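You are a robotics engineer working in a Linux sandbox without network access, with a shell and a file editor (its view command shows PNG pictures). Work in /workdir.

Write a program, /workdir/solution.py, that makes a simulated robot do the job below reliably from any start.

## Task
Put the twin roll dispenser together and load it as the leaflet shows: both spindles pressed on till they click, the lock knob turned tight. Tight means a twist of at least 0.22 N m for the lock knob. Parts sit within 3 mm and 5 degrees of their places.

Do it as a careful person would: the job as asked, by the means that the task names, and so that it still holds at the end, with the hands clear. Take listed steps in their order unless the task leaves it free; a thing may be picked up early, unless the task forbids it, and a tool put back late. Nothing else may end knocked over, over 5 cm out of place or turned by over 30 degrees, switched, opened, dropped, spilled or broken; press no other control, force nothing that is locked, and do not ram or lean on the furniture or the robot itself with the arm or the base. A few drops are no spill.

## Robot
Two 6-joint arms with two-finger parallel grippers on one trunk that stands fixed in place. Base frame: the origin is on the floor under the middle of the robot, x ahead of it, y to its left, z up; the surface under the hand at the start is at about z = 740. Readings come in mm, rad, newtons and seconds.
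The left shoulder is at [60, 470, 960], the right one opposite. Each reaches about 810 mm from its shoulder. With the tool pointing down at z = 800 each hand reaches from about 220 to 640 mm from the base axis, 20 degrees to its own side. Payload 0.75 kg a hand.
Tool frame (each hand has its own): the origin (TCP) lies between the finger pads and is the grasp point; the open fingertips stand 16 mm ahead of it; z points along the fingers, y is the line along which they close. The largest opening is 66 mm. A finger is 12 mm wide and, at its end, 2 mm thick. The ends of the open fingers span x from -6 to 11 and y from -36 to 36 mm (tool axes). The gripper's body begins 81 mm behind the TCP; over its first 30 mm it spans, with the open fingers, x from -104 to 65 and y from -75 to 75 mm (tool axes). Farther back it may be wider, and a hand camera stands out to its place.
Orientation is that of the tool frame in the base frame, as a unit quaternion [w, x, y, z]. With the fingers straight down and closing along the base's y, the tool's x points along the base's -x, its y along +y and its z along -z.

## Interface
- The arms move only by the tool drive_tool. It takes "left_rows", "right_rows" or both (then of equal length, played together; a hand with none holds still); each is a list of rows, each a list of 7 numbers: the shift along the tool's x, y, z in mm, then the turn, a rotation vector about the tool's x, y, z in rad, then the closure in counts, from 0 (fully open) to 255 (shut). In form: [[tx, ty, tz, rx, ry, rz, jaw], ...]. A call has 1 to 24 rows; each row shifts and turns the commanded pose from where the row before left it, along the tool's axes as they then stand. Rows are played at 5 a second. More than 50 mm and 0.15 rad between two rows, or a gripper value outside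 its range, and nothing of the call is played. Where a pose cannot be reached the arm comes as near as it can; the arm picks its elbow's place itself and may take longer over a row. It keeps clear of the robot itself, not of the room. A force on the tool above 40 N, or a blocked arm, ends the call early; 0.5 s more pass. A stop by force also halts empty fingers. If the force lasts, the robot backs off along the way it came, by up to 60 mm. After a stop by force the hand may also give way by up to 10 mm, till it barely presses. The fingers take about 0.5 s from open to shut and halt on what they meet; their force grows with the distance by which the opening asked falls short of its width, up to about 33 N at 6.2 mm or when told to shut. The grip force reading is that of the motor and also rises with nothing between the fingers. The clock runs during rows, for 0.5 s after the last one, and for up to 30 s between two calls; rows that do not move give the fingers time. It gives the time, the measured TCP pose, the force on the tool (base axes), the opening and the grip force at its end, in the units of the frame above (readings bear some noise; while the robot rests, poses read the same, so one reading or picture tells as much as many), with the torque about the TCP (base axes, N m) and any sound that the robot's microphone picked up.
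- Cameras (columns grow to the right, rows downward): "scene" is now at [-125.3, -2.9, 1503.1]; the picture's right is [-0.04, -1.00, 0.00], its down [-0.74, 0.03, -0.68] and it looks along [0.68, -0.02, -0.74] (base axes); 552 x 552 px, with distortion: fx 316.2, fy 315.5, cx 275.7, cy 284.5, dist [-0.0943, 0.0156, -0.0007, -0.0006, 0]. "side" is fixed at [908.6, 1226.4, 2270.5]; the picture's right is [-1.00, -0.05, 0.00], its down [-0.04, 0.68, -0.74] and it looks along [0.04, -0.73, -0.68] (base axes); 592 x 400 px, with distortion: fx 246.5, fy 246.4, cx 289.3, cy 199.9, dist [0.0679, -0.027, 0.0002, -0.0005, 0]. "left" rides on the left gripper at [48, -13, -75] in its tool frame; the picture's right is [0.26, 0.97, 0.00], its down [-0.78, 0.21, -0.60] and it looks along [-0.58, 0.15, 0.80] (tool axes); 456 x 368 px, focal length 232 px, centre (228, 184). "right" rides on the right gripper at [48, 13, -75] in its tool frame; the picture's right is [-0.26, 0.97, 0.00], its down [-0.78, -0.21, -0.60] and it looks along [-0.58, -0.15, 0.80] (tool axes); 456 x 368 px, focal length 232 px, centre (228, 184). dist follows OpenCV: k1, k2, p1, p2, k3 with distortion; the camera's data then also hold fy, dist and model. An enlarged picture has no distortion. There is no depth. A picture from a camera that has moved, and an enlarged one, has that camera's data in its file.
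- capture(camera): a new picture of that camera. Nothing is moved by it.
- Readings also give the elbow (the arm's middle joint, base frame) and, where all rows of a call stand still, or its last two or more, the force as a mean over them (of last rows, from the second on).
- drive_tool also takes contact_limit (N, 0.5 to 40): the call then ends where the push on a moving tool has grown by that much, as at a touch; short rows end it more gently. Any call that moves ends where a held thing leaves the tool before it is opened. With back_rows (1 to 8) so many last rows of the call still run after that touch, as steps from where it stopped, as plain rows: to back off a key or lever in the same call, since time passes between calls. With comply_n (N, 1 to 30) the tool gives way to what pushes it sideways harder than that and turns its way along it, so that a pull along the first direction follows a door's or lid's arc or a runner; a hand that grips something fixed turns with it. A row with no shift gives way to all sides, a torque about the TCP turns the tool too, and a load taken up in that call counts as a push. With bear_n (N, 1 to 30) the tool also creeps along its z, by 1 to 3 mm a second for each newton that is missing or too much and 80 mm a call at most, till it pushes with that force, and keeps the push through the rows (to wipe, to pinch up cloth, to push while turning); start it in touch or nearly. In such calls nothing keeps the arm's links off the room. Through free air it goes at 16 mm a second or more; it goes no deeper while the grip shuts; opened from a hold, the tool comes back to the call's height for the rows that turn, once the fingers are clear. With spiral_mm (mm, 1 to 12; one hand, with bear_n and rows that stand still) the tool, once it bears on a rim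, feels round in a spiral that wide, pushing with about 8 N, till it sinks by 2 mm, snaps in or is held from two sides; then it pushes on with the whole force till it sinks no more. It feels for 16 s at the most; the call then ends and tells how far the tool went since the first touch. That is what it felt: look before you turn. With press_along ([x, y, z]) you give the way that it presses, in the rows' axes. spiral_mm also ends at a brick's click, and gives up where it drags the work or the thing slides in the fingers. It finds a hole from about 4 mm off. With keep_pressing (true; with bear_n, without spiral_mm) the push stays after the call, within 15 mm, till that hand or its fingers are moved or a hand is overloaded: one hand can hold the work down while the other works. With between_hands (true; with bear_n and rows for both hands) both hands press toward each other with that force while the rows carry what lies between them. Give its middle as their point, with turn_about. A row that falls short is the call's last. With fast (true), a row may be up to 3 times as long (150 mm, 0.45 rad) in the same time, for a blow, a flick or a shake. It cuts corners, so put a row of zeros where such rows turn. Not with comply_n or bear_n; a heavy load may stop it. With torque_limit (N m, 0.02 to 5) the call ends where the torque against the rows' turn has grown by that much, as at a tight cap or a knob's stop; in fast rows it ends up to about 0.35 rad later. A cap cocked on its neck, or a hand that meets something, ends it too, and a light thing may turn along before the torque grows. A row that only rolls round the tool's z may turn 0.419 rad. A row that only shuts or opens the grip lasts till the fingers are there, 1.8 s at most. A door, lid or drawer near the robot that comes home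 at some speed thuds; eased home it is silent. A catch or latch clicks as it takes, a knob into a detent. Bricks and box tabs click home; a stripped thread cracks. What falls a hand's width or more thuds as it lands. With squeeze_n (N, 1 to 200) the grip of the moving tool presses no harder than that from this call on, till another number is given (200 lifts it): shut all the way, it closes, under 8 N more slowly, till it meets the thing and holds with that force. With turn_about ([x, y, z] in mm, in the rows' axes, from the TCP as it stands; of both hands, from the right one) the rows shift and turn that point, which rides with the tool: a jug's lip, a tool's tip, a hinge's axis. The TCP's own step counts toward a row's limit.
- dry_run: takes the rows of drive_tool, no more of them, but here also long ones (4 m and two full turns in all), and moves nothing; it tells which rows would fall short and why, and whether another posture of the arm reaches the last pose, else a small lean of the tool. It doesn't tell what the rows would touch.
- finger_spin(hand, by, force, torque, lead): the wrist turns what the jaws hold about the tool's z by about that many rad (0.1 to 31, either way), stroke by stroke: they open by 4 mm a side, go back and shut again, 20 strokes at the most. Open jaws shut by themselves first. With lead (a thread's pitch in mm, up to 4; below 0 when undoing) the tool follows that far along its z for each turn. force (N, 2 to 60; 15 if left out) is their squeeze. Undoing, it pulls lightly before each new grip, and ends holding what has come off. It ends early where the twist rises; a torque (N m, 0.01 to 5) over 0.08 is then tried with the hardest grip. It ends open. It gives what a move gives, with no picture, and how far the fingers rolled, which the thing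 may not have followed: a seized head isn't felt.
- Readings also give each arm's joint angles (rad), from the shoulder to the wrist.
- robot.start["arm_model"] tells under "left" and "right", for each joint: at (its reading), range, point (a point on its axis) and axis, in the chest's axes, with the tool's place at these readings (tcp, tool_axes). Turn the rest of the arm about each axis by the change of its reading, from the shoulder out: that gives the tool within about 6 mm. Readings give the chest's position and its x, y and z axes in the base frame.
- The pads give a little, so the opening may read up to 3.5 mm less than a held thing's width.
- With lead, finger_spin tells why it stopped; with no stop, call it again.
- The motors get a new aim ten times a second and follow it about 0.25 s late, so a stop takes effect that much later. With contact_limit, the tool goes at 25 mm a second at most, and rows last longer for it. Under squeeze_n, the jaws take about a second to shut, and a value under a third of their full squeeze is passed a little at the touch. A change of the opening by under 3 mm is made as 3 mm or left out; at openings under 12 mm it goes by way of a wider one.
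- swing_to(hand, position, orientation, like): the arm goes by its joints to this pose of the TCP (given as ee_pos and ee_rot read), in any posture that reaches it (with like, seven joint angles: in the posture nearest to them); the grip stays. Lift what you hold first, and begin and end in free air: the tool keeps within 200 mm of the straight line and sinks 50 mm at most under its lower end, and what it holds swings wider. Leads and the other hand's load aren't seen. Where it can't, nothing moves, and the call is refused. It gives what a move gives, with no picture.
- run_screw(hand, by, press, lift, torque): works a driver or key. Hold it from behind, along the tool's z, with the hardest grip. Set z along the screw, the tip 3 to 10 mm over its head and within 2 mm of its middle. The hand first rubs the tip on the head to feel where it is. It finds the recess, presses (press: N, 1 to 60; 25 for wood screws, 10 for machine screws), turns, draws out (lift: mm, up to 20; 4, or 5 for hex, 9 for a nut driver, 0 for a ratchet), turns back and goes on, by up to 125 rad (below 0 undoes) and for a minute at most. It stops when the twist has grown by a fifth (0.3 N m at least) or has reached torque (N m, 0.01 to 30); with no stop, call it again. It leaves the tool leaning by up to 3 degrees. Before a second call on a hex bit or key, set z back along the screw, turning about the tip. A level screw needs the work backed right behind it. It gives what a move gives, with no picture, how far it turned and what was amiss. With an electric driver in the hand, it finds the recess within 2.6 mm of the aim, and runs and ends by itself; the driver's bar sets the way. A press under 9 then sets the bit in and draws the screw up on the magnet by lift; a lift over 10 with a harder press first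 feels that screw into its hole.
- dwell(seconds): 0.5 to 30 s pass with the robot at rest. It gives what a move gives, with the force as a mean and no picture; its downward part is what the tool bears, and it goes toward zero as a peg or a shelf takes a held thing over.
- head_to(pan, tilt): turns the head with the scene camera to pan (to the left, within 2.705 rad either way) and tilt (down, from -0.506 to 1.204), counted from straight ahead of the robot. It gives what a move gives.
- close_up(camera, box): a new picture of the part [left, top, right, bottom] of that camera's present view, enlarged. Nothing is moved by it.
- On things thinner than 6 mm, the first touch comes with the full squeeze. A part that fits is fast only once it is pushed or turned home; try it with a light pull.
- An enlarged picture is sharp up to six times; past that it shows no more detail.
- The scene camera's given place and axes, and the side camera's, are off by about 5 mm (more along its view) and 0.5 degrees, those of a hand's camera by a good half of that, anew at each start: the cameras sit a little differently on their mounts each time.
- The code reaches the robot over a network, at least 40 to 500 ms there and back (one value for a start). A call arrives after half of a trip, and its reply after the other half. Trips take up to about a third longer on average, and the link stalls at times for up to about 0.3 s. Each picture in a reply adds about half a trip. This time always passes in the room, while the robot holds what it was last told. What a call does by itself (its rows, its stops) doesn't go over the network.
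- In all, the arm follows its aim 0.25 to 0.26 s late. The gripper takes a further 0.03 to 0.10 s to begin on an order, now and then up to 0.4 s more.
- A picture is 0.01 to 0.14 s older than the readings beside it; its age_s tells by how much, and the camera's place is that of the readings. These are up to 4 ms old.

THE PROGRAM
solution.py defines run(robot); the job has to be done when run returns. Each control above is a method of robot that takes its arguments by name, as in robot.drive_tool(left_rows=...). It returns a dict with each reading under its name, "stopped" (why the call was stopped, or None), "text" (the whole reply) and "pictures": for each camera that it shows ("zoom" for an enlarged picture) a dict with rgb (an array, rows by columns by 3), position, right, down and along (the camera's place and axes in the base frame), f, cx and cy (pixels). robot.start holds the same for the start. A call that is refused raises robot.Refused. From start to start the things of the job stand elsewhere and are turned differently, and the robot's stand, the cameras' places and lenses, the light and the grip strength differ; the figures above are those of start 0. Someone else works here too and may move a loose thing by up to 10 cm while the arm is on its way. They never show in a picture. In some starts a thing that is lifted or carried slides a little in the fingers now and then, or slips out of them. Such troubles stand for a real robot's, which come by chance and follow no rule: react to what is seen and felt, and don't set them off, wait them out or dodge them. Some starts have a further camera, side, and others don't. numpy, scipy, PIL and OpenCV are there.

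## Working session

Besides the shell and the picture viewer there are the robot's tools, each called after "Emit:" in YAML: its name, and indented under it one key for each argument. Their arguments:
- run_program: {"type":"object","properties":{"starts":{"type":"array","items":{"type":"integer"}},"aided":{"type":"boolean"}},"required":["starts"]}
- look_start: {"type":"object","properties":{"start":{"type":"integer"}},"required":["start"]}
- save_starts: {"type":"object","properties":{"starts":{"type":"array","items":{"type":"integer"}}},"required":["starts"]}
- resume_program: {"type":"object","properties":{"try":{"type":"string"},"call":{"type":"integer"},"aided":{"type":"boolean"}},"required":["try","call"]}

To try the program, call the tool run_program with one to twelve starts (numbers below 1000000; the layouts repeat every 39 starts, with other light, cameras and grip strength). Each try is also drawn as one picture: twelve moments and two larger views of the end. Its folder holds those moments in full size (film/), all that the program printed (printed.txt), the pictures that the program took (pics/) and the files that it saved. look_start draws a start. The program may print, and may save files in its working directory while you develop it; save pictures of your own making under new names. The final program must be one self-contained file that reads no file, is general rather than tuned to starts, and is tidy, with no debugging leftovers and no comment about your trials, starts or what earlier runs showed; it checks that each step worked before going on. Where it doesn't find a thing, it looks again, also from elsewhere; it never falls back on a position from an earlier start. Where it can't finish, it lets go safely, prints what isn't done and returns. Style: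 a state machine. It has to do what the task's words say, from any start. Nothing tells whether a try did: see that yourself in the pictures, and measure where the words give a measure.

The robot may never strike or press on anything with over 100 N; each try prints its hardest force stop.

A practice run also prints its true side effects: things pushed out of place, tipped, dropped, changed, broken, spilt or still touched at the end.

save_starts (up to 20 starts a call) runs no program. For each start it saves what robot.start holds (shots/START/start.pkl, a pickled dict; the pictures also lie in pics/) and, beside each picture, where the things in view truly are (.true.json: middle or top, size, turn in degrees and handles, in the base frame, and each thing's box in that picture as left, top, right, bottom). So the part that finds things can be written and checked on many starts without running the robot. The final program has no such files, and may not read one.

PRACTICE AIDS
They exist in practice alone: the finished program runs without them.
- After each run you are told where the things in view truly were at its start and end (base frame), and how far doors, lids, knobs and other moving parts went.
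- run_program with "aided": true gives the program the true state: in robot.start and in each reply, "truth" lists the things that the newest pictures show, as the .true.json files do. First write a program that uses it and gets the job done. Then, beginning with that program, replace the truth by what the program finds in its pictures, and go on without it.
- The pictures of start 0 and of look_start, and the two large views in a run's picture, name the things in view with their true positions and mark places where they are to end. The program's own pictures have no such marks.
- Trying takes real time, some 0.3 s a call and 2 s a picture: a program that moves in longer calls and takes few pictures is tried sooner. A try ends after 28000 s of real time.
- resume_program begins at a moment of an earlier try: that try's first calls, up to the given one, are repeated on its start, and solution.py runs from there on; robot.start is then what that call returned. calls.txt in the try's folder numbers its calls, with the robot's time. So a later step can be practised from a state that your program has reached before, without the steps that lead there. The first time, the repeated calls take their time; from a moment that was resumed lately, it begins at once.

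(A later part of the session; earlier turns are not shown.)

```bash
cd /workdir; cat src/70_job.py
```

```text
# ------------------------------------------------------------------ the job

# Postures for the calibration, for the right arm: x, y, z, then pitch, tilt and roll in degrees.
TOUR = ((340, -470, 960, 0, 0, 0), (330, -250, 1000, -15, 0, 0), (380, -80, 950, 0, 0, -69),
        (420, -130, 960, 22, 0, 75), (520, -300, 950, 15, 0, 143), (520, -440, 960, 0, 0, -143),
        (450, -540, 1000, -10, 0, 75), (400, -350, 950, 0, 22, 29), (420, -220, 950, 0, -22, -29),
        (470, -30, 960, 35, 0, 0))
# Postures from which a hand camera looks behind things.
OUTLOOKS = ((440, -620, 1050, 0, 0, -140), (520, -540, 1050, 30, 0, -140), (480, -380, 1050, 15, 0, -140),
            (580, -260, 1050, 30, 0, -140), (600, -540, 1050, 15, 0, 140))

# The twist reading at which the knob counts as tight: what is asked for, plus the wrist's own friction.
TIGHT = 0.22 + 0.1
LEAD = 1.25 / (2 * np.pi)
# How far above its seat the cover is when its top meets the post.
ON_POST_TIP = 25.0


def tour_posture(x, y, z, pitch, tilt, roll):
    facing = turn(Z, np.arctan2(*(np.array([x, y]) - shoulder("right")[:2])[::-1]))
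    return joints_for("right", shift(x, y, z) @ facing @ turn(X, tilt * DEG) @ pointing(0, pitch * DEG, roll * DEG))


def around(points, margin):
    """Corners of a box around some points."""
    return np.array(list(itertools.product(*zip(points.min(0) - margin, points.max(0) + margin))))


def holds(hand, thing):
    """Whether the shut fingers stand as far apart as the thing is wide."""
    return max(HANDLING[thing.shape].width - 7, 1) < hand.width < HANDLING[thing.shape].width + 7


class Job:
    """The state machine. Each state is a method that does its work and returns the next state.

    calibrate -> survey -> check -> choose -> approach -> grip -> transport -> align -> insert
    (-> press or tighten) -> release -> survey, until all seats are filled. search looks for a
    part that the survey does not show. A Trouble leads to recover, and too many to give_up.
    """

    MOST_SETBACKS = 12
    MOST_PLANS = 60
    MOST_STROKES = 13

    def __init__(self, robot):
        self.rig, self.bench, self.seats = Rig(robot), Bench(), leaflet()
        self.wood_tones, self.move, self.plans, self.setbacks = {}, None, 0, []
        self.searched, self.strokes, self.snug = False, 0, False

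    def run(self, state):
        while state:
            try:
                state = state()
            except (Trouble, ValueError, LookupError, cv2.error) as trouble:
                state = self.after(trouble)

    def after(self, trouble):
        """Count a setback against the present step of the leaflet; gives the state that deals with it."""
        print(f"Setback: {trouble}.")
        self.setbacks.append(len(self.empty))
        if self.move:
            self.move.thing.mishaps += 1
        return self.recover if self.setbacks.count(len(self.empty)) < self.MOST_SETBACKS else self.give_up

    # -------- helpers

    @property
    def plate(self):
        return self.bench.one(PLATE)

    @property
    def empty(self):
        return [seat for seat in self.seats if not seat.part]

    def load_of(self, hand):
        return next((thing for thing in self.bench.things if thing.carrier is hand), None)

    def travel(self, hand, pose):
        """Take a hand over everything to a pose; with a load it stays as low over that pose as is free."""
        load = self.load_of(hand)
        points = hand_points(hand.width)
        near, wide = (self.bench.relief(margin) for margin in (3, 21))
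        if load:
            points = np.vstack([points, carry(inverse(hand.pose), skin(self.bench.with_riders(load), 16))])
            pose = shift(z=wide.depth(pose[None], points)[0] + 40) @ pose
        hand.follow(route(hand, hand.pose, pose, points, near, wide, hand.load)[0])

    def park(self, hand):
        """Take a hand out of the scene camera's way; with a load it stays over the bench."""
        if self.load_of(hand):
            self.travel(hand, self.rig.calibration.tool(hand.side, hand.q * (0, 1, 1, 1, 1, 1)))
        elif abs(hand.q - PARKED).max() > 0.1:
            self.travel(hand, self.rig.calibration.tool(hand.side, PARKED))
            hand.swing(PARKED)

    def prepare(self, view):
        """Make a fresh view ready for finding things in it."""
        view.arms = [body for hand in self.rig.hands.values() for body in hand.bodies(view.camera)]
        return sort_colours(view, self.wood_tones)

    def look(self, camera, points=None):
        view = self.rig.view(camera, points)
        return [self.prepare(view)] if view else []

    def goal(self, height=0.0):
        """The pose of the moved thing at some height over its goal."""
        return shift(z=height) @ (self.plate.pose if self.move.seat else UPRIGHT) @ self.move.goal

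    def tool_at(self, height):
        return self.goal(height) @ inverse(self.move.thing.local)

    def height(self):
        return self.move.thing.middle[2] - carry(self.goal(), self.move.thing.shape.middle[None])[0, 2]

    def poise(self, height, tolerance=0.9):
        """Hold the thing just above its goal, as exactly as the arm can."""
        self.move.hand.settle(self.tool_at(height), tolerance, self.move.thing.local[:3, 3])

    def sink(self, floor, force=9.0, step=9.0, most=20):
        """Lower the held thing to a height over its goal, or till a force holds it up; gives the height.

        Where it stalls, the arm pushes harder, by most newtons at the most.
        """
        hand, push = self.move.hand, 0
        while (height := self.height()) > floor + 2 and push <= most:
            hand.go(self.tool_at(max(height - step, floor)), 4, push)
            self.confirm_hold()
            if self.height() > height - 1:
                if hand.forces[2] > force:
                    break
                push, step = push + 5, min(step, 5)
        return self.height()

    def feel_way_on(self, mouth, **gently):
        """Lower the held thing past a height at which it may catch; if it does, try a little to each side."""
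        move, goal = self.move, self.move.goal
        for radius, angle in [(0, 0), *itertools.product((1.7, 3.2), np.arange(0, 720, 144) * DEG)]:
            move.goal = shift(radius * np.cos(angle), radius * np.sin(angle)) @ goal
            if radius:
                self.poise(mouth + 5)
            if self.sink(mouth - 7, **gently) < mouth - 4:
                return
        raise Trouble(f"the {move.thing.shape.name} does not find its way on")

    def let_go(self):
        hand = self.move.hand
        hand.load = 0.0
        hand.go(hand.pose, push=0)
        hand.open(HANDLING[self.move.thing.shape].opening)

    def set_down(self, hand, thing):
        """Carry a held thing to a free spot, if there is a way, and lower it there until it rests."""
        with contextlib.suppress(Trouble):
            if move := Strategy(self.rig, self.bench, self.seats).putting_aside(thing):
                hand.follow(Planner(self.rig, self.bench, thing).carrying(move, hand.pose)[0])
        self.move = Move(0, hand, thing, inverse(thing.local), shift(z=TABLE - thing.points[:, 2].min()) @ thing.pose, 0)
        with contextlib.suppress(Trouble):
            self.sink(-2)
        self.release()

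    def confirm_hold(self):
        if not holds(self.move.hand, self.move.thing):
            raise Trouble(f"the {self.move.thing.shape.name} is not in the hand")

    def inspect(self, plate_too=True):
        """Look where the plate is and, unless the held thing is hidden, how that lies in the fingers."""
        hand, thing = self.move.hand, self.move.thing
        points = around(np.vstack([thing.points, self.plate.points]), 12)
        views = self.look(hand.side, points) + self.look("scene", points)
        if plate_too:
            self.inspect_plate(views)
        before, fits = thing.local, []
        for slide, swing in itertools.product((0, 10), (0, -12, 12, -24, 24)):
            thing.pose = shift(z=-slide) @ hand.pose @ turn(Y, swing * DEG) @ before
            score = judge(thing, views, self.bench.hiding(thing), IN_HAND, frame=hand.pose)
            if score is None and not fits:
                thing.local = before
                return
            fits.append(((score or 0) - 0.18 * bool(swing) - 0.1 * bool(slide), coverage(views[0], thing), thing.local))
            if (score or 0) > 0.65:
                break
        most = max(entry[1] for entry in fits) + 1
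        score, _, thing.local = max(fits, key=lambda entry: entry[0] + 1.5 * entry[1] / most)
        if score < 0.3:
            thing.local = before
            thing.mishaps += 1
            raise Trouble(f"the {thing.shape.name} does not show in the hand")

    def inspect_plate(self, views):
        """Refit the plate. Under the cover its edges mislead, so there only a clear shift counts."""
        plate, before = self.plate, self.plate.pose
        score = self.bench.track(plate, views)
        if score is not None and score < SURE:
            raise Trouble("the back plate is no longer where it was")
        if self.move.thing.shape is COVER and length(plate.points - carry(before, PLATE.points)).max() < 4:
            plate.pose = before

    def side_views(self, thing, bearings):
        """Look at a thing's long sides with the moving hand's camera, toward about some bearings; the handiest first."""
        hand = self.move.hand
        hand.jaw = 0
        bearings, skews, gaps = np.reshape(np.meshgrid(bearings, (-0.45, 0, 0.45), (40, 100, 160)), (3, -1))
        tools = shift(*thing.pose[:3, 3]) @ turn(Z, bearings + skews) @ shift(-thing.shape.high[1] - gaps, 0, 240) @ pointing(0)
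        costs = strain(self.rig.calibration.joints(hand.side, tools)) + abs(skews) + 80 / gaps
        costs[self.bench.relief(21).depth(tools, hand_points(hand.OPENING)) > -30] = np.inf
        for i in np.argsort(costs)[:min(np.isfinite(costs).sum(), 4)]:
            self.travel(hand, tools[i])
            yield self.look(hand.side, around(thing.points, 20))

    # -------- states

    def calibrate(self):
        """Fit the errors of the cameras and the arms to the grain of the bench."""
        rig, calibration = self.rig, self.rig.calibration
        for hand in rig.hands.values():
            hand.swing(PARKED)
        tiles = [rig.picture("scene", around(np.array([[x, y, TABLE]]), (125, 125, 0)))
                 for x in (370, 660) for y in range(-560, 561, 280)]
        given = picture_pose(tiles[0])
        grain = BenchMap([View("scene", tile, given) for tile in tiles])
        for side, hand in rig.hands.items():
            for x, y, *rest in TOUR if not calibration.knows(side) else ():
                hand.swing(tour_posture(x, y - 25 * (len(self.setbacks) % 3), *rest))
                picture = rig.picture(side)
                view = View(side, picture, picture_pose(picture))
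                if matches := grain.locate(view):
                    calibration.add(view, picture_pose(picture), hand.q, matches, given)
            hand.swing(PARKED)
        if not all(map(calibration.knows, SIDES)):
            raise Trouble("a hand camera does not recognise the bench")
        calibration.solve(given)
        return self.survey

    def survey(self):
        """With the arms out of the way, find where everything stands."""
        bench = self.bench
        for hand in self.rig.hands.values():
            self.park(hand)
        tiles = [self.rig.view("scene", around(np.array([[560, y, TABLE]]), (350, 190, 0)))
                 for y in (-185, 185, -555, 555)]
        view = self.prepare(BenchMap(tiles).view)
        if not bench.top.any():
            bench.outline_top(view)
        bench.update(view)
        return self.check if self.plate else self.search

    def check(self):
        """See that the part that was put on last sits in its place; if not, it is loose again.

        The spindles and the knob are known to be fast by their click and by the twist.
        """
        seat = self.move and self.move.seat
        if not seat or not seat.part or seat.shape in (SPINDLE, KNOB):
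            return self.choose
        part = seat.part
        views = self.look("scene", around(np.vstack([part.points, self.plate.points]), 12))
        if seat.shape is not COVER:
            self.bench.track(self.plate, views)
        if seat.shape is SHUTTER:
            views += next(self.side_views(part, heading(self.plate.pose) + np.pi / 2), [])
        seen = self.bench.find_over(part, views, seat.mouth + 12)
        self.park(self.move.hand)
        if seen and seen.middle[2] < part.middle[2] + 5 and lean(seen.pose) < 6 * DEG:
            return self.choose
        seat.part = None
        self.bench.things.remove(part)
        self.bench.dropped.add(part.shape)
        if seen:
            self.bench.things.append(seen)
        raise Trouble(f"the {seat.shape.name} does not sit in its place")

    def search(self):
        """Look for missing parts from above, with the hand cameras."""
        bench = self.bench
        self.searched = True
        for hand in [hand for hand in self.rig.hands.values() if not self.load_of(hand)]:
            for x, y, *attitude in OUTLOOKS:
                if bench.missing():
                    self.travel(hand, self.rig.calibration.tool(hand.side, tour_posture(x, y, *attitude)))
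                    bench.search(self.look(hand.side)[0])
            self.park(hand)
        for shape in (PLATE, self.empty[0].shape):
            if not bench.loose(shape):
                raise Trouble(f"the {shape.name} does not show")
        return self.choose

    def choose(self):
        """Plan the next move: a part to its seat or to a stopover, or the plate into better reach."""
        if not self.empty:
            print("The dispenser is put together and loaded.")
            return None
        if self.strokes:
            return self.revisit
        self.plans += 1
        if self.plans > self.MOST_PLANS:
            return self.give_up
        shape = self.empty[0].shape
        if not self.bench.loose(shape) or (self.bench.missing() and not self.searched):
            return self.search
        unfinished = self.move if self.move and self.load_of(self.move.hand) else None
        self.move = Strategy(self.rig, self.bench, self.empty).next_move() or unfinished
        if not self.move:
            raise Trouble(f"there is no way to fit the {shape.name}")
        if self.move.thing.carrier:
            return self.transport
        return self.approach if self.move.thing.oriented else self.orient

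    def orient(self):
        """Look at the cover's long sides from close by, until it is clear which of them has the window."""
        cover = self.move.thing
        for views in self.side_views(cover, heading(cover.pose) + np.array([90, 270]) * DEG):
            if self.bench.reorient(cover, views) > 0.05:
                break
        cover.oriented = True
        return self.choose

    def approach(self):
        """Bring the open hand over the thing and see that it is still there, the way round that it was taken to be."""
        move, hand, thing = self.move, self.move.hand, self.move.thing
        self.park(next(other for other in self.rig.hands.values() if other is not hand))
        hand.jaw = hand.counts(HANDLING[thing.shape].opening)
        self.travel(hand, shift(z=PICK_HOVER) @ thing.pose @ move.grip)
        before, points = Thing(thing.shape, thing.pose), around(thing.points, 15)
        views = self.look(hand.side, points) + self.look("scene", points)
        score = self.bench.track(thing, views)
        if lies(thing.pose):
            self.bench.reorient(thing, views)
            if thing.pose[:3, 2] @ before.pose[:3, 2] < 0:
                return self.choose
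        if score is not None and score < SURE or length(thing.middle - before.middle) > 10:
            raise Trouble(f"the {thing.shape.name} is no longer where it was")
        return self.grip

    def grip(self):
        """Lower the fingers around the thing, step by step in case they meet something, and shut them."""
        move, hand, thing = self.move, self.move.hand, self.move.thing
        way, pick = HANDLING[thing.shape], thing.pose @ move.grip
        hand.settle(shift(z=PICK_HOVER - 10) @ pick, 2.0)
        for height in (20, 4):
            hand.go(shift(z=height) @ pick, 8)
            if hand.pose[2, 3] > pick[2, 3] + height + 6:
                raise Trouble(f"the fingers met something over the {thing.shape.name}")
        hand.settle(pick, 1.2)
        self.rig.clicked = False
        hand.open(0, squeeze_n=way.squeeze)
        self.confirm_hold()
        thing.put_on(hand)
        thing.local = shift(y=inverse(move.grip)[1, 3] - thing.local[1, 3]) @ thing.local
        hand.load = self.bench.mass(thing)
        return self.transport

    def transport(self):
        """Carry the thing over everything until it is right above its goal."""
        move, hand = self.move, self.move.hand
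        move.grip = inverse(move.thing.local)
        path, _ = Planner(self.rig, self.bench, move.thing).carrying(move, hand.pose)
        if move.seat:
            path = path[:(length(path[:, :2, 3] - path[-1, :2, 3]) < 0.3).argmax() + 1]
        hand.follow(path)
        self.confirm_hold()
        return self.align if move.seat else self.lower

    def align(self):
        """Set the thing just over its seat by what the cameras show."""
        move, hand, thing = self.move, self.move.hand, self.move.thing
        for _ in range(4):
            planned = self.tool_at(0)
            self.inspect()
            if length(carry(planned, FINGER.points) - carry(self.tool_at(0), FINGER.points)).max() > 12:
                return self.choose
            miss = length(thing.points - carry(self.goal(move.hover), thing.shape.points)).max()
            if self.height() > move.hover + 10:
                hand.go(self.tool_at(self.height()))
            self.poise(move.hover)
            if miss < 3:
                break
        return {SHUTTER: self.slot_in, COVER: self.close, KNOB: self.thread}.get(thing.shape, self.enter)

    def enter(self):
        """Start the thing onto its peg or spindle."""
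        self.feel_way_on(self.move.seat.mouth)
        return self.press if self.move.thing.shape is SPINDLE else self.lower

    def lower(self):
        """Lower the thing to where it is let go, and see that nothing holds it off the bench."""
        move = self.move
        if self.sink(move.rise + 6 if move.seat and move.rise else -2) > move.rise + 8 and not move.seat:
            self.inspect(plate_too=False)
            if self.height() > move.rise + 8 and move.thing.mishaps < 2:
                raise Trouble(f"the {move.thing.shape.name} does not reach the bench")
        return self.release

    def close(self):
        """Lower the cover over the rolls, with its front wall well clear of the shutter, and onto the post."""
        move, hand = self.move, self.move.hand
        for height in range(130, 35, -13):
            aim = self.goal(height) @ shift(y=-5) @ inverse(move.thing.local)
            hand.go(aim, 5)
            if length(hand.pose[:3, 3] - aim[:3, 3]) > 7:
                raise Trouble("the cover met something on its way down")
        self.poise(ON_POST_TIP + 6)
        self.feel_way_on(ON_POST_TIP, step=4.5, most=5)
        return self.drop_in

    def drop_in(self):
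        """Lower the cover into the plate's rim; where it lands on the rim, lift it and try it turned a little."""
        move, hand, goal = self.move, self.move.hand, self.move.goal
        for twist in (0, 0.4, -0.4, 0, 0.8, -0.8, 1.3, -1.3, 2, -2):
            move.goal = goal @ turn(Z, twist * DEG)
            self.poise(14)
            if self.sink(-2, step=3.5, most=5) < 1.5:
                return self.release
            hand.go(self.tool_at(16), 4, push=0)
            self.inspect(plate_too=False)
        raise Trouble("the cover does not drop into the plate's rim")

    def slot_in(self):
        """Dip the shutter's corner under the fingers into the slot, slide it to the slot's end and set it upright."""
        move, hand, mouth = self.move, self.move.hand, self.move.seat.mouth
        grip = inverse(move.thing.local)
        end = np.sign(grip[0, 3])
        corner = shift(end * SHUTTER.high[0])

        def lead(inset, across, height, tilt):
            hand.go(self.goal(height) @ slanted(grip, inset, across, tilt), 2, push=0)
            return (inverse(self.goal() @ corner) @ move.thing.pose @ corner)[:3, 3]

        inset = 7 + 7 * (move.thing.mishaps % 2)
        for offset in (0, 1.7, -1.7, 0, 3, -3):
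            lead(inset, offset, mouth + 5, 8)
            hand.settle(self.goal(mouth + 5) @ slanted(grip, inset, offset), 1.0, (move.thing.local @ corner)[:3, 3])
            height, stalls = mouth + 5, 0
            while height > mouth - 5.5 and stalls < 2:
                before, (_, across, height) = height, lead(inset, offset, height - 4.5, 8)
                stalls += height > before - 1
            if stalls < 2 and abs(across) < 5:
                along, across, height = lead(-5, across, mouth - 7, 7)
                if height < mouth - 2:
                    break
        else:
            raise Trouble("the shutter does not find its slot")
        lead(-end * along - 1, across, mouth - 6, -1)
        goal, move.goal = move.goal, move.goal @ shift(along, across)
        self.sink(-2)
        move.goal = goal
        return self.confirm_slot

    def confirm_slot(self):
        """See that the shutter's lower edge is all the way down in the slot before it is let go."""
        felt = self.height()
        self.inspect()
        corners = np.outer((-1, 1), SHUTTER.high * (1, 0, 0))
        misses = carry(inverse(self.goal()) @ self.move.thing.pose, corners) - corners
        allowed = 7 + 2 * self.move.thing.mishaps
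        if felt > 5 or (abs(misses) > (allowed, 4.5, allowed)).any():
            raise Trouble("the shutter does not stand in its slot")
        return self.release

    def press(self):
        """Push a spindle down until it clicks."""
        hand = self.move.hand
        for push in range(14, 85, 7):
            if self.rig.clicked or hand.go(self.tool_at(max(0, self.height() - 4)), 4, push)["stopped"]:
                break
        hand.go(self.tool_at(max(0, self.height())), push=0)
        if not self.rig.clicked:
            raise Trouble("the spindle did not click")
        return self.release

    def thread(self):
        """Set the knob on the post with the wrist turned back, and see that a first stroke draws it on."""
        move, hand, knob = self.move, self.move.hand, self.move.thing
        hand.roll(-hand.ROLL_RANGE - hand.rolled, 0.41)
        move.goal = move.goal @ turn(Z, heading(knob.pose) - heading(self.goal()))
        aim = np.zeros(2)
        for _ in range(4):
            hand.settle(shift(*aim) @ self.tool_at(move.seat.mouth + 3), 0.6, knob.local[:3, 3])
            touch = self.sink(0, 5, 3)
            miss = (knob.pose - self.goal())[:2, 3]
            aim -= 0.5 * miss
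            if length(miss) < 1:
                break
        stroke = np.arange(0, 2 * hand.ROLL_RANGE, 0.14)
        hand.follow(self.goal(touch - 1 - LEAD * stroke) @ turn(Z, -stroke) @ inverse(knob.local), push=4)
        if 0.5 < touch - self.height() < 3.5:
            self.strokes = 1
            self.inspect()
            if length((knob.pose - self.goal())[:2, 3]) < 1.8:
                return self.regrip
        self.strokes = 0
        hand.roll(-hand.ROLL_RANGE - 0.2 - hand.rolled, 0.41)
        hand.go(shift(z=12) @ hand.pose, 3, push=0)
        raise Trouble("the lock knob does not catch the thread")

    def screw(self):
        """Turn the knob by one stroke, pushing so that the dispenser does not turn along."""
        hand = self.move.hand
        hand.bear_down(8)
        self.snug = bool(hand.roll(hand.ROLL_RANGE - hand.rolled, 0.24, torque_limit=0.15)["stopped"])
        return self.regrip

    def tighten(self):
        """Turn the snug knob on in small steps until the twist shows that it is tight."""
        hand, twists, held = self.move.hand, [0], 0
        hand.bear_down(12)
        while len(twists) < 16 and held < TIGHT + 0.08 and self.height() > -4:
            hand.roll(0.08, 0.1)
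            twists.append(hand.twist)
            held = max(held, np.mean(twists[-2:]))
        self.snug = held > TIGHT / 2
        return self.release if held > TIGHT else self.regrip

    def regrip(self):
        """Let the knob go, turn the wrist back and take the knob again where the camera shows it."""
        hand, knob = self.move.hand, self.move.thing
        self.let_go()
        knob.put_on(self.plate)
        self.strokes += 1
        if self.strokes > self.MOST_STROKES:
            return self.give_up
        hand.roll(-KNOB.period * int((hand.ROLL_RANGE + 0.1 + hand.rolled) / KNOB.period), 0.41)
        seen = Thing(KNOB, shift(*knob.pose[:3, 3]) @ turn(Z, heading(knob.pose)))
        views = self.look(hand.side, around(knob.points, 10))
        if (judge(seen, views, [], ON_POST) or 0) > SURE:
            knob.pose = seen.pose
        yaw = heading(hand.pose) + wrap(6 * (heading(knob.pose) - heading(hand.pose))) / 6
        hand.settle(shift(*knob.pose[:3, 3] + (0, 0, 24)) @ turn(Z, yaw) @ turn(X, np.pi), 1.0)
        hand.open(0)
        knob.put_on(hand)
        if not holds(hand, knob) or self.strokes > 6 and not self.snug and self.height() > 5:
            self.strokes = 0
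            raise Trouble("the lock knob is not on the thread")
        return self.tighten if self.snug else self.screw

    def revisit(self):
        """Come back to the knob that is on the post but not yet tight."""
        self.travel(self.move.hand, self.goal(35) @ self.move.grip)
        return self.regrip

    def release(self):
        """Open the fingers and note where the thing now is."""
        move, thing = self.move, self.move.thing
        self.let_go()
        thing.put_on(self.plate if move.seat else None)
        thing.pose = self.goal()
        if move.seat:
            move.seat.part = thing
        return self.survey

    def recover(self):
        """Let go of what is not properly held or must not be lifted, and take stock."""
        if self.move:
            hand, thing, seat = self.move.hand, self.move.thing, self.move.seat
            if thing.carrier is hand and self.strokes:
                thing.put_on(self.plate)
            elif thing.carrier is hand and seat and seat.shape is SPINDLE and self.rig.clicked:
                return self.release
            elif thing.carrier is hand and not holds(hand, thing):
                if seat and seat.shape not in (SPINDLE, KNOB) and length((thing.pose - self.goal())[:2, 3]) < 12:
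                    return self.release
                self.bench.drop(thing)
            if not self.load_of(hand):
                self.let_go()
        return self.survey if self.rig.calibration.values.any() else self.calibrate

    def give_up(self):
        """Put down what is held, take the hands away and tell what is left."""
        print("Not done:", ", ".join(seat.shape.name for seat in self.empty) + ".")
        with contextlib.suppress(Trouble):
            self.recover()
        for hand in self.rig.hands.values():
            with contextlib.suppress(Trouble):
                if load := self.load_of(hand):
                    self.set_down(hand, load)
                self.park(hand)
        return None


def run(robot):
    job = Job(robot)
    job.run(job.calibrate)
```

```bash
cd /workdir; cat src/45_vision.py src/50_bench.py
```

```text
# ------------------------------------------------------------------- vision

# The tones of all things, counted from that of the wood: the mean, then the spread.
COLOURS = (
    ("wood", (0, 0, -0.1), (0.05, 0.08, 0.4)),
    ("shade", (0.08, -0.12, -0.5), (0.08, 0.14, 0.4)),
    (PLATE, (-0.18, 0.25, 0.4), (0.04, 0.06, 0.28)),
    (SPINDLE, (-0.21, 0.32, -0.2), (0.05, 0.07, 0.28)),
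    (RING, (0.55, -0.4, 0.0), (0.15, 0.25, 0.45)),
    (ROLL, (-0.04, 0.29, 0.3), (0.06, 0.06, 0.35)),
    (SHUTTER, (0.03, -0.85, 0.0), (0.1, 0.2, 0.45)),
    (SHUTTER, (-0.04, -0.35, 0.35), (0.06, 0.15, 0.2)),
    (BLOCK, (0.15, -0.25, -0.2), (0.07, 0.12, 0.35)),
    (COVER, (-0.55, 0.6, 0.0), (0.18, 0.15, 0.4)),
    (KNOB, (-0.14, 0.27, -1.1), (0.08, 0.1, 0.35)),
)
SURE = 0.5
ON_BENCH = np.array([20, 20, 0, 0, 0, 0.3])
ASTRAY = np.array([20, 20, 4, 0.08, 0.08, 0.3])
ON_PEG = np.array([0.5, 0.5, 5, 0.01, 0.01, 0.005])
ON_POST = np.array([2, 2, 2, 0, 0, 0.1])
IN_HAND = np.array([3, 0.5, 3, 0.01, 0.08, 0.01])


def sort_colours(view, wood_tones):
    """Give a view the chance of each colour at each pixel. wood_tones keeps each camera's wood."""
    rgb = cv2.GaussianBlur(view.rgb, (0, 0), 0.8)
    tone, wood = tones(rgb), looks_wooden(rgb)
    if wood.mean() > 0.15 or view.camera not in wood_tones:
        wood_tones[view.camera] = np.percentile(tone[wood], (50, 70), axis=0)[(0, 0, 1), (0, 1, 2)] - (0, 0, 0.05)
    tone -= wood_tones[view.camera]
    chances = {}
    for key, mean, spread in COLOURS:
        distance = np.square((tone - np.float32(mean)) / np.float32(spread)).sum(2)
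        chances[key] = chances.get(key, 0) + (1 + distance / 6) ** -5
    total = sum(chances.values()) + 1e-3
    view.colours = {key: value / total for key, value in chances.items()}
    view.colours[PLATE] += 0.8 * view.colours[SPINDLE]
    view.colours[SPINDLE] += 0.45 * view.colours[KNOB]
    return view


def sample(view, image, points):
    """An image's values where a grid of points shows."""
    pixels = view.project(points).astype(np.float32)
    return cv2.remap(image, pixels[..., 0], pixels[..., 1], cv2.INTER_LINEAR, borderMode=cv2.BORDER_REPLICATE)


def first_hit(view, bodies, points):
    """How far in front of each point its line of sight meets a body; -inf if it meets none."""
    rays = unit(points - view.eye)
    entry = np.full(len(points), np.inf)
    for pose, solid in bodies:
        entry = np.minimum(entry, solid.entry((view.eye - pose[:3, 3]) @ pose[:3, :3], rays @ pose[:3, :3]))
    return length(points - view.eye) - entry


def silhouette(view, bodies):
    mask = np.zeros(view.size[::-1], np.uint8)
    for pose, solid in bodies:
        pixels = np.clip(view.project(carry(pose, solid.points)), -1e4, 1e4)
        cv2.fillConvexPoly(mask, cv2.convexHull(pixels.round().astype(np.int32)), 1)
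    return mask


def outline(view, thing, hiding, spacing=2.0):
    """Points on a thing's visible edges, the way out of it across the line of sight, and which are of holes.

    Some bodies and the arms hide what is behind them, unless hiding is None.
    """
    loops = []
    for pose, solid in thing.bodies:
        corners = carry(pose, solid.points)
        rays = unit(corners - view.eye)
        ahead = unit(rays.mean(0))
        across = unit(np.cross(ahead, [0.3, 0.5, 0.8]))
        flat = rays @ np.c_[across, np.cross(ahead, across)] / np.maximum(rays @ ahead, 0.02)[:, None]
        loops.append((corners[cv2.convexHull(np.float32(flat * 500), returnPoints=False)[:, 0]], False))
    for hole in thing.shape.holes:
        mouth = carry(thing.pose, hole)
        if unit(np.cross(mouth[1] - mouth[0], mouth[2] - mouth[1])) @ unit(view.eye - mouth[0]) > 0.3:
            loops.append((mouth, True))
    parts = [(*along_loop(loop, spacing), hole) for loop, hole in loops]
    points, directions = (np.vstack([part[i] for part in parts]) for i in (0, 1))
    holes = np.concatenate([np.full(len(part[0]), part[2]) for part in parts])
    outward = unit(np.cross(directions, points - view.eye))
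    own = first_hit(view, thing.bodies, points + outward * ~holes[:, None])
    keep = np.where(holes, own < 1, np.isinf(own)) & (view.local(points)[:, 2] > 20)
    keep &= view.shows(view.project(points), 3)
    hiding = [] if hiding is None else [*hiding, *view.arms]
    hiding += [(thing.pose @ pose, solid) for pose, solid in thing.companions]
    for step in (-1.5, 1.5):
        keep[keep] = first_hit(view, hiding, points[keep] + step * outward[keep]) < 1
    return points[keep], outward[keep], holes[keep]


def find_edges(view, shape, points, outward, holes, reach):
    """How far out the true edge lies from each outline point, and how clear it is (0 to 1)."""
    pixel = np.median(view.local(points)[:, 2]) / view.f
    step = max(pixel / 2, reach / 20)
    rim = int(np.ceil(max(2 * pixel, reach / 4, 0.8) / step))
    count = int(np.ceil(reach / step)) + rim
    offsets = np.arange(-count, count + 1) * step
    lines = points[:, None] + offsets[:, None] * outward[:, None]
    aside = unit(np.cross(outward, points - view.eye))[:, None] * max(pixel, 0.6)
    image = view.rgb.astype(np.float32)
    colour = sum(sample(view, image, lines + side * aside) for side in (-1, 0, 1)) / 3
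    colour = gaussian_filter1d(colour, 1.2, axis=1)
    own = gaussian_filter1d(sample(view, view.colours[shape], lines), rim / 3, axis=1)
    here, inside, outside = slice(rim, -rim), slice(0, -2 * rim), slice(2 * rim, None)
    slope = length(np.gradient(colour, axis=1))[:, here]
    level = colour.mean(2) + 20
    contrast = length(colour[:, inside] - colour[:, outside]) / (level[:, inside] + level[:, outside])
    fitting = np.where(holes[:, None], np.clip(3 * np.log(level[:, inside] / level[:, outside]), 0, 1),
                       (0.2 + own[:, inside]) * (1.2 - own[:, outside]) / 1.44)
    peaks = (slope >= np.roll(slope, 1, 1)) & (slope >= np.roll(slope, -1, 1))
    merit = (peaks * np.sqrt(slope) * fitting * np.exp(-(offsets[here] / reach) ** 2))[:, 1:-1]
    row, best = np.arange(len(points)), merit.argmax(1) + 1
    fine = np.clip(peak_offset(*(slope[row, best + k] for k in (-1, 0, 1))), -0.5, 0.5)
    clear = np.minimum(contrast[row, best] / 0.15, 1) * np.minimum(2 * fitting[row, best], 1) * peaks[row, best]
    return offsets[here][best] + fine * step, clear, np.full(len(points), np.hypot(0.25, 0.4 * pixel))


def fit(thing, views, hiding, spread, frame=None, reaches=(8, 4, 2, 1.5)):
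    """Move a thing until its outline lies on the edges in the views.

    spread tells how far it may be shifted and turned in the axes of frame (by
    default the base axes at its middle). Gives the share of the visible outline
    that lies on an edge, and that outline's length.
    """
    frame = shift(*thing.middle) if frame is None else frame
    moved, before = np.zeros(6), thing.pose
    for reach in reaches:
        rows, found = [], []
        for view in views:
            points, outward, holes = outline(view, thing, hiding)
            if len(points) >= 5:
                found.append(find_edges(view, thing.shape, points, outward, holes, reach))
                normals = outward @ frame[:3, :3]
                rows.append(np.c_[normals, np.cross(carry(inverse(frame), points), normals)] * spread)
        if not rows:
            return 0.0, 0.0
        rows, (misses, clear, noise) = np.vstack(rows), np.hstack(found)
        step = np.zeros(6)
        for scale in (2, 1, 0.5, 0.25, 0.25):
            left = (misses - rows @ step) / np.maximum(scale * reach, 1.5 * noise)
            weight = 0.15 * clear / (noise * (1 + left ** 2)) ** 2
            step = np.linalg.solve(rows.T * weight @ rows + np.eye(6), rows.T * weight @ misses - moved)
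        moved += step
        thing.pose = frame @ nudge(step * spread) @ inverse(frame) @ thing.pose
    if not thing.shape.period:
        thing.pose = thing.pose @ turn(Z, -heading(inverse(before) @ thing.pose))
    on_edge = abs(misses - rows @ step) < 2.2 * noise
    return float((np.minimum(2 * clear, 1) * on_edge).mean()), 2.0 * len(misses)


def likeness(views, thing, hiding):
    """How well colours and dark holes bear out a thing's outline: 1 at best, 0 for no sign of it."""
    marks = []
    for view in views:
        points, outward, holes = outline(view, thing, hiding)
        if len(points):
            pairs = points[:, None] + outward[:, None] * np.array([[-1.7], [2.2]])
            own = sample(view, view.colours[thing.shape], pairs)
            level = np.log(sample(view, view.rgb, pairs).mean(2) + 10)
            marks += [(own[:, 0] - own[:, 1])[~holes], np.clip(4 * (level[:, 0] - level[:, 1]), 0, 1)[holes]]
    return float(np.concatenate(marks).mean()) if marks else 0.0


def coverage(view, thing):
    """How much of a thing's colour lies within its silhouette."""
    return float((view.colours[thing.shape] * silhouette(view, thing.bodies)).sum())


def guesses(view, shape, companions, seed):
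    """For each way of resting, the thing near a seed point that the colours suit best."""
    size = shape.high - shape.low
    margin = np.clip(size[:2].max() / 14, 3, 10)
    steps = np.arange(-size[:2].max() / 3 - 8, size[:2].max() / 3 + 8, margin * 0.8)
    shifts = np.stack(np.meshgrid(steps, steps, [0]), -1).reshape(-1, 3)
    colour = cv2.GaussianBlur(view.colours[shape], (0, 0), 0.3 * margin * view.f / length(seed - view.eye))
    for rest in shape.rests:
        period = shape.period if abs(rest[2, 2]) > 0.5 else 2 * np.pi
        middle = carry(rest, shape.middle[None])[0]
        place = hit_level(view.eye, seed - view.eye, TABLE + min(middle[2], 10 if shape is PLATE else 60))
        ranked = []
        for yaw in np.arange(0, period + 1e-3, 2.4 * margin / size.max()):
            thing = Thing(shape, shift(*place[:2], TABLE) @ turn(Z, yaw) @ rest, companions)
            points, outward, holes = outline(view, thing, None, size.max() / 16)
            if (~holes).sum() > 8:
                inside, outside = (sample(view, colour, (points + side * margin * outward)[~holes] + shifts[:, None])
                                   for side in (-0.7, 0.7))
                scores = (inside - outside).mean(1)
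                thing.pose = shift(*shifts[scores.argmax()]) @ thing.pose
                ranked.append((scores.max(), thing))
        if ranked:
            yield max(ranked, key=lambda entry: entry[0])[1]


def half_turn(thing):
    pivot = shift(*thing.middle)
    return Thing(thing.shape, pivot @ turn(Z, np.pi) @ inverse(pivot) @ thing.pose, thing.companions)


def two_ways(thing):
    """Whether a thing differs from itself turned by half on the bench."""
    return thing.shape.period > np.pi or lies(thing.pose)


def judge(thing, views, hiding, spread=ON_BENCH, **options):
    """Fit a thing to the views; gives how sure it is to be there (0 to 1), or None if too little of it shows."""
    support, seen = fit(thing, views, hiding, spread, **options)
    if seen < 0.5 * length(thing.shape.high - thing.shape.low):
        return None
    return (support + likeness(views, thing, hiding)) / 2


def find(view, shape, known, region, companions=(), tray=None):
    """Look in a region (a mask) of a view for one more thing of a shape; gives it or None.

    It stands in none of the known things, except that it may lie in a tray.
    """
    taken = silhouette(view, view.arms + bodies_of(thing for thing in known if thing.shape is not PLATE))
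    mask = np.uint8((view.colours[shape] > 0.5) & region & (cv2.dilate(taken, np.ones((5, 5))) == 0))
    hiding = bodies_of(known)
    radius = length(shape.high - shape.low) / 2
    best, best_score = None, SURE
    for _ in range(8):
        depth = cv2.distanceTransform(np.pad(mask, 1), cv2.DIST_L2, 3)[1:-1, 1:-1]
        if depth.max() < 2.5 or best_score > 0.7:
            break
        peak = np.array(np.unravel_index(depth.argmax(), depth.shape)[::-1])
        span = radius * view.f / view.local(hit_level(view.eye, view.rays(peak), TABLE))[2]
        core = np.argwhere(depth > 0.45 * depth.max())[:, ::-1]
        seed = core[length(core - peak) <= span].mean(0)
        for spot in (seed, peak):
            cv2.circle(mask, tuple(int(value) for value in spot), int(0.7 * span) + 3, 0, -1)
        for guess in guesses(view, shape, companions, hit_level(view.eye, view.rays(seed), TABLE)):
            spread = ON_BENCH
            if tray and overlap(guess, tray):
                sight = view.eye - guess.middle
                guess.pose, spread = shift(*FLOOR * sight / sight[2]) @ guess.pose, ASTRAY
            for thing in [guess, half_turn(guess)] if two_ways(guess) else [guess]:
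                score = judge(thing, [view], hiding, spread, reaches=(radius / 10 + 3, 5, 3, 2)) or 0
                score *= min(1, len(outline(view, thing, hiding)[0]) / (1.2 * radius))
                if score > best_score and not any(overlap(thing, other) for other in known if other is not tray):
                    best, best_score = thing, score
    return best


def overlap(one, other):
    """Whether two things on the bench would stand in each other."""
    if {one.shape, other.shape} == {SHUTTER, BLOCK}:
        return False
    hulls = [cv2.convexHull(np.float32(thing.points[:, :2])) for thing in (one, other)]
    return cv2.intersectConvexConvex(*hulls)[0] > 0.25 * min(map(cv2.contourArea, hulls))


# -------------------------------------------------------------------- bench

IN_BLOCK = [(inverse(SHUTTER.rests[0]), BLOCK.solids[0])]
IN_SLOT = np.array([6, 0.7, 0, 0.02, 0.003, 0.01])
PARTS = (COVER, ROLL, ROLL, SHUTTER, PLATE, SPINDLE, SPINDLE, RING, RING, KNOB)
CELL = 3.0


def disc(radius):
    return cv2.getStructuringElement(cv2.MORPH_ELLIPSE, (2 * int(radius) + 1,) * 2)


class Relief:
    """Heights over the bench, widened by a margin."""

    SHAPE = tuple(int(size / CELL) for size in BenchMap.SHAPE)

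    def __init__(self, ground, bodies, margin):
        heights = ground
        for pose, solid in bodies:
            points = carry(pose, solid.points)
            layer = np.zeros_like(heights)
            hull = cv2.convexHull(np.int32(16 * self.cells(points)[:, ::-1]))
            heights = np.maximum(heights, cv2.fillConvexPoly(layer, hull, float(points[:, 2].max()), shift=4))
        self.heights, self.margin = cv2.dilate(heights, disc(margin / CELL)), margin

    @staticmethod
    def cells(points):
        return (points[..., :2] - BenchMap.ORIGIN) / CELL

    @classmethod
    def places(cls):
        return np.moveaxis(np.indices(cls.SHAPE), 0, -1) * CELL + BenchMap.ORIGIN

    @classmethod
    def lookup(cls, grid, points):
        cells = np.clip(np.rint(cls.cells(points)).astype(int), 0, np.subtract(cls.SHAPE, 1))
        return grid[cells[..., 0], cells[..., 1]]

    def depth(self, poses, points):
        """For each pose, how deep the deepest of the points that it carries lies under the relief."""
        depths = [np.zeros(0)]
        for first in range(0, len(poses), 200):
            carried = carry(poses[first:first + 200], points)
            depths.append((self.lookup(self.heights, carried) - carried[..., 2]).max(-1))
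        return np.concatenate(depths)


# The robot's own platform, and the same with the gap that the robot keeps to it.
PLATFORM = np.float32(840 * (Relief.places()[..., 0] < 176))
KEEP_OUT = Relief(np.float32(850 * (Relief.places()[..., 0] < 190)), [], 0)


class Bench:
    """What stands where: the parts, the block, and the heights of all else."""

    def __init__(self):
        self.things, self.dropped = [], set()
        self.ground = np.full(Relief.SHAPE, TABLE, np.float32)
        self.top = np.zeros(Relief.SHAPE, bool)
        self.bare = np.zeros(Relief.SHAPE, bool)

    def all(self, shape):
        return [thing for thing in self.things if thing.shape is shape]

    def one(self, shape):
        return next(iter(self.all(shape)), None)

    def loose(self, shape):
        return [thing for thing in self.all(shape) if not isinstance(thing.carrier, Thing)]

    def astray(self, thing):
        """Whether a thing lies loose on the plate."""
        plate = self.one(PLATE)
        return bool(plate) and thing.shape not in (PLATE, BLOCK) and not thing.carrier and overlap(thing, plate)

    def others(self, thing):
        """Everything but a thing and what rides on it."""
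        return [other for other in self.things if thing not in (other, other.carrier)]

    def with_riders(self, thing):
        return bodies_of(other for other in self.things if thing in (other, other.carrier))

    def mass(self, thing):
        return sum(other.shape.mass for other in self.things if thing in (other, other.carrier))

    def drop(self, thing):
        """Take a thing to have fallen off its carrier onto the bench below."""
        self.dropped.add(thing.shape)
        thing.put_on(None)
        rest = thing.shape.rests[0]
        thing.pose = shift(*thing.pose[:2, 3], TABLE) @ turn(Z, heading(thing.pose @ inverse(rest))) @ rest

    def relief(self, margin, *without):
        standing = [thing for thing in self.things if not isinstance(thing.carrier, Hand)
                    and thing not in without and thing.carrier not in without]
        return Relief(np.maximum(self.ground, PLATFORM), bodies_of(standing), margin)

    def missing(self):
        shapes = list(PARTS)
        for thing in self.things:
            if thing.shape in shapes:
                shapes.remove(thing.shape)
        return shapes

    def outline_top(self, view):
        """Find the bench's near and side edges in the map, around the large patches that have just the wood's tone."""
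        x, y = np.moveaxis(Relief.places(), -1, 0)
        rgb = sample(view, cv2.blur(view.rgb, (5, 5)), np.dstack([x, y, np.full(x.shape, TABLE)]))
        wood = (abs(tones(rgb) - np.median(tones(rgb)[looks_wooden(rgb)], 0)) < (0.07, 0.105, 0.7)).all(2) & (x < 700)
        _, patches = cv2.connectedComponents(cv2.morphologyEx(np.uint8(wood), cv2.MORPH_OPEN, disc(1)))
        wood = (patches > 0) & (np.bincount(patches.ravel())[patches] * CELL ** 2 > 70000)
        along, across = x[wood.sum(1) * CELL > 500], y[:, wood.sum(0) * CELL > 90]
        if not along.size:
            raise Trouble("the bench does not show")
        self.top = (x > along.min() + 3) & (y > across.min() + 10) & (y < across.max() - 10)

    def region(self, view):
        """Pixels of a view in which parts may show."""
        rays = view.rays(np.moveaxis(np.indices(view.size[::-1]), 0, -1)[..., ::-1])
        spots = hit_level(view.eye, rays, TABLE + 15)
        return Relief.lookup(self.top, spots + (15, 0, 0)) & (rays[..., 2] < -0.3) & (spots[..., 0] < 830)

    def map_the_rest(self, view):
        """Note where the bench is bare, and how high anything unknown may be.

        What is hidden counts as bare if no part is missing and nothing unknown stands near it.
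        """
        wood = sum(view.colours[key] for key in ("wood", "shade", BLOCK)) > 0.4
        known = cv2.dilate(silhouette(view, view.arms + bodies_of(self.things)), disc(6)) > 0
        strange = cv2.morphologyEx(np.uint8(~wood & ~known & view.rgb.any(2)), cv2.MORPH_OPEN, disc(7))
        maybe = cv2.morphologyEx(np.uint8(strange | known), cv2.MORPH_CLOSE, disc(12))
        places = np.dstack([Relief.places(), np.full(Relief.SHAPE, TABLE)])
        standing = (sample(view, strange, places) > 0) & self.top
        hidden = sample(view, np.uint8(known), places) > 0
        if not self.missing():
            hidden &= cv2.dilate(np.uint8(standing), disc(100 / CELL)) > 0
        self.bare = ~standing & self.top & (self.bare | ~hidden)
        for thing in self.things:
            if not isinstance(thing.carrier, Hand):
                self.bare |= Relief(np.zeros_like(self.ground), thing.bodies, 9).heights > 0
        ground = np.full(Relief.SHAPE, TABLE, np.float32)
        for height in range(20, 320, 20):
            ground[standing] = TABLE + height
            standing &= sample(view, maybe, places + [0, 0, height]) > 0
        self.ground = np.where(hidden & ~self.bare, np.maximum(self.ground, ground), ground)

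    def hiding(self, thing):
        return bodies_of(other for other in self.things if other is not thing)

    def mark(self, thing):
        """What shows best where a thing stands: the cover once it is on the plate, else the thing itself."""
        return next((cover for cover in self.all(COVER) if cover.carrier is thing), thing)

    def track(self, thing, views):
        """Refit a standing thing; gives how sure it is to be there, or None if it is hidden."""
        before = thing.pose
        if thing.shape is SHUTTER:
            if not self.astray(thing):
                block = self.one(BLOCK)
                fit(block, views, self.hiding(block), ON_BENCH / 4, reaches=(5, 3, 2))
                middle = block.pose @ SHUTTER.rests[0]
                thing.pose = middle @ shift((inverse(middle) @ before)[0, 3])
            score = judge(thing, views, self.hiding(thing), IN_SLOT, frame=thing.pose)
        elif self.astray(thing):
            score = judge(thing, views, self.hiding(thing), ASTRAY / 2)
        else:
            mark = self.mark(thing)
            seen = Thing(mark.shape, mark.pose)
            score = judge(seen, views, self.hiding(mark))
            if score and mark.shape is PLATE:
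                # The plate's near edge allows a second, poorer fit a little beyond the true one.
                nearer = Thing(PLATE, shift(-2.5) @ seen.pose)
                if (other := judge(nearer, views, self.hiding(mark), reaches=(2, 1.5)) or 0) > score + 0.02:
                    score, seen = other, nearer
            thing.pose = seen.pose @ inverse(mark.pose) @ before
        if score is None or score < SURE:
            thing.pose = before
        return score

    def reorient(self, thing, views):
        """Turn a thing by half if the views suit that better; gives by how much they favour the way it then has."""
        ways = [Thing(thing.shape, thing.pose), half_turn(thing)]
        scores = [judge(way, views, self.hiding(thing)) or 0 for way in ways]
        if scores[1] > max(scores[0], SURE) + 0.02:
            thing.pose = half_turn(thing).pose
        return abs(scores[0] - scores[1]) * (max(scores) > SURE)

    def find_over(self, part, views, highest):
        """A part as it shows on the plate, where it is taken to be or caught up to some height above; else None."""
        fits = []
        for height, tilt in itertools.product(np.arange(0, highest, 9), (0, -10, 10) if part.shape is SHUTTER else (0,)):
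            seen = Thing(part.shape, shift(z=height) @ part.pose @ turn(Y, tilt * DEG))
            score = judge(seen, views, self.hiding(part), ON_PEG * (1, 1, 1, 1 + 3 * (part.shape is SHUTTER), 1, 1), frame=seen.pose)
            fits.append(((score or 0) - 0.1 * bool(height or tilt), seen))
        score, seen = max(fits, key=lambda entry: entry[0])
        return seen if score > 0.35 else None

    def update(self, view):
        """Bring all that is known up to date with a map of the bench."""
        for thing in [thing for thing in self.things if not thing.carrier and thing.shape is not BLOCK]:
            score = self.track(thing, [view])
            if score is not None and score < SURE:
                if thing.shape is PLATE:
                    self.find_plate_again(view)
                else:
                    self.things.remove(thing)
            elif thing.shape is SPINDLE and thing.mishaps:
                self.reorient(thing, [view])
        self.search(view)
        self.map_the_rest(view)

    def find_plate_again(self, view):
        """Find the plate with all that is on it after it was shifted."""
        plate = self.one(PLATE)
        riders = [thing for thing in self.things if thing.carrier is plate]
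        mark = self.mark(plate)
        companions = [(inverse(mark.pose) @ pose, solid) for pose, solid in bodies_of(riders) if mark is plate]
        found = find(view, mark.shape, self.others(plate), self.region(view), companions)
        if not found:
            raise Trouble("the back plate does not show")
        if riders and abs(wrap(heading(found.pose) - heading(mark.pose))) > np.pi / 2:
            found = half_turn(found)
        plate.pose = found.pose @ inverse(mark.pose) @ plate.pose

    def search(self, view):
        """Look in a view for the parts that are missing."""
        region = self.region(view)
        for shape in self.missing():
            thing = find(view, shape, self.things, region, IN_BLOCK if shape is SHUTTER else (),
                         self.one(PLATE) if shape in self.dropped - {SHUTTER} else None)
            if thing and shape is SHUTTER:
                self.things = self.others(self.one(BLOCK)) if self.one(BLOCK) else self.things
                self.things.append(Thing(BLOCK, thing.pose @ IN_BLOCK[0][0]))
                thing.companions = []
            if thing:
                self.things.append(thing)
```

```bash
cd /workdir; python3 brief.py 65 233 | cut -c1-220 | head -90; ls runs/065_start233 | head -30; cat sh.py
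```

```text
== 065_start233

58  plate L [495. 600.] 14.5 19->19:
89  spindle L 0.1 5->5:..
122  spindle L 2.1 5->85:..
159  ring L 0.3 0->0 rise 6:..
200  ring L 0.3 0->0 rise 6:..
243  roll L 1.0 0->0 rise 26: <<TROUBLE the roll does not show in the hand>>
273  roll L 1.0 0->0 rise 26: <<TROUBLE the roll does not show in the hand>>
307  roll L 1.2 0->0 rise 26: <<TROUBLE the roll does not show in the hand>>
339  roll L 1.2 0->0 rise 26: <<TROUBLE the roll does not show in the hand>>
373  roll L 1.3 0->0 rise 26: <<TROUBLE the roll does not show in the hand>>
410  roll L 1.3 0->0 rise 26: <<TROUBLE the roll does not show in the hand>>
442  roll L 1.1 0->0 rise 26: <<TROUBLE the roll does not show in the hand>>
475  roll L 1.2 0->0 rise 26: <<TROUBLE the roll does not show in the hand>>
508  roll L 1.3 0->0 rise 26: <<TROUBLE the roll does not show in the hand>>
541  roll L 1.2 0->0 rise 26: <<TROUBLE the roll does not show in the hand>>
575  roll L 1.4 0->0 rise 26: <<TROUBLE the roll does not show in the hand>>
611  roll L 1.1 0->0 rise 26: <<TROUBLE the roll does not show in the hand>> give_up <<end 635 calls 1227s sim 1937s real seated 4>>
calls.log
calls.txt
film
film.png
look_062.pkl
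look_063.pkl
look_093.pkl
look_094.pkl
look_102.pkl
look_103.pkl
look_106.pkl
look_107.pkl
look_125.pkl
look_126.pkl
look_135.pkl
look_136.pkl
look_142.pkl
look_143.pkl
look_162.pkl
look_163.pkl
look_171.pkl
look_172.pkl
look_175.pkl
look_176.pkl
look_200.pkl
look_203.pkl
look_204.pkl
look_213.pkl
look_214.pkl
look_217.pkl
import sys,glob; from tools import *
# sh.py RUN[_START] height cols names...
a=sys.argv[1].split('_'); d=glob.glob('/workdir/runs/%03d_start%s'%(int(a[0]),a[1] if len(a)>1 else '*'))[0]
ims=[im(sorted(glob.glob(d+'/'+n+'*'))[0]) for n in sys.argv[4:]]
H=int(sys.argv[2]); sheet([cv2.resize(i,(i.shape[1]*H//i.shape[0],H),interpolation=cv2.INTER_AREA) for i in ims],int(sys.argv[3]),'/workdir/tmp/a.png')
```

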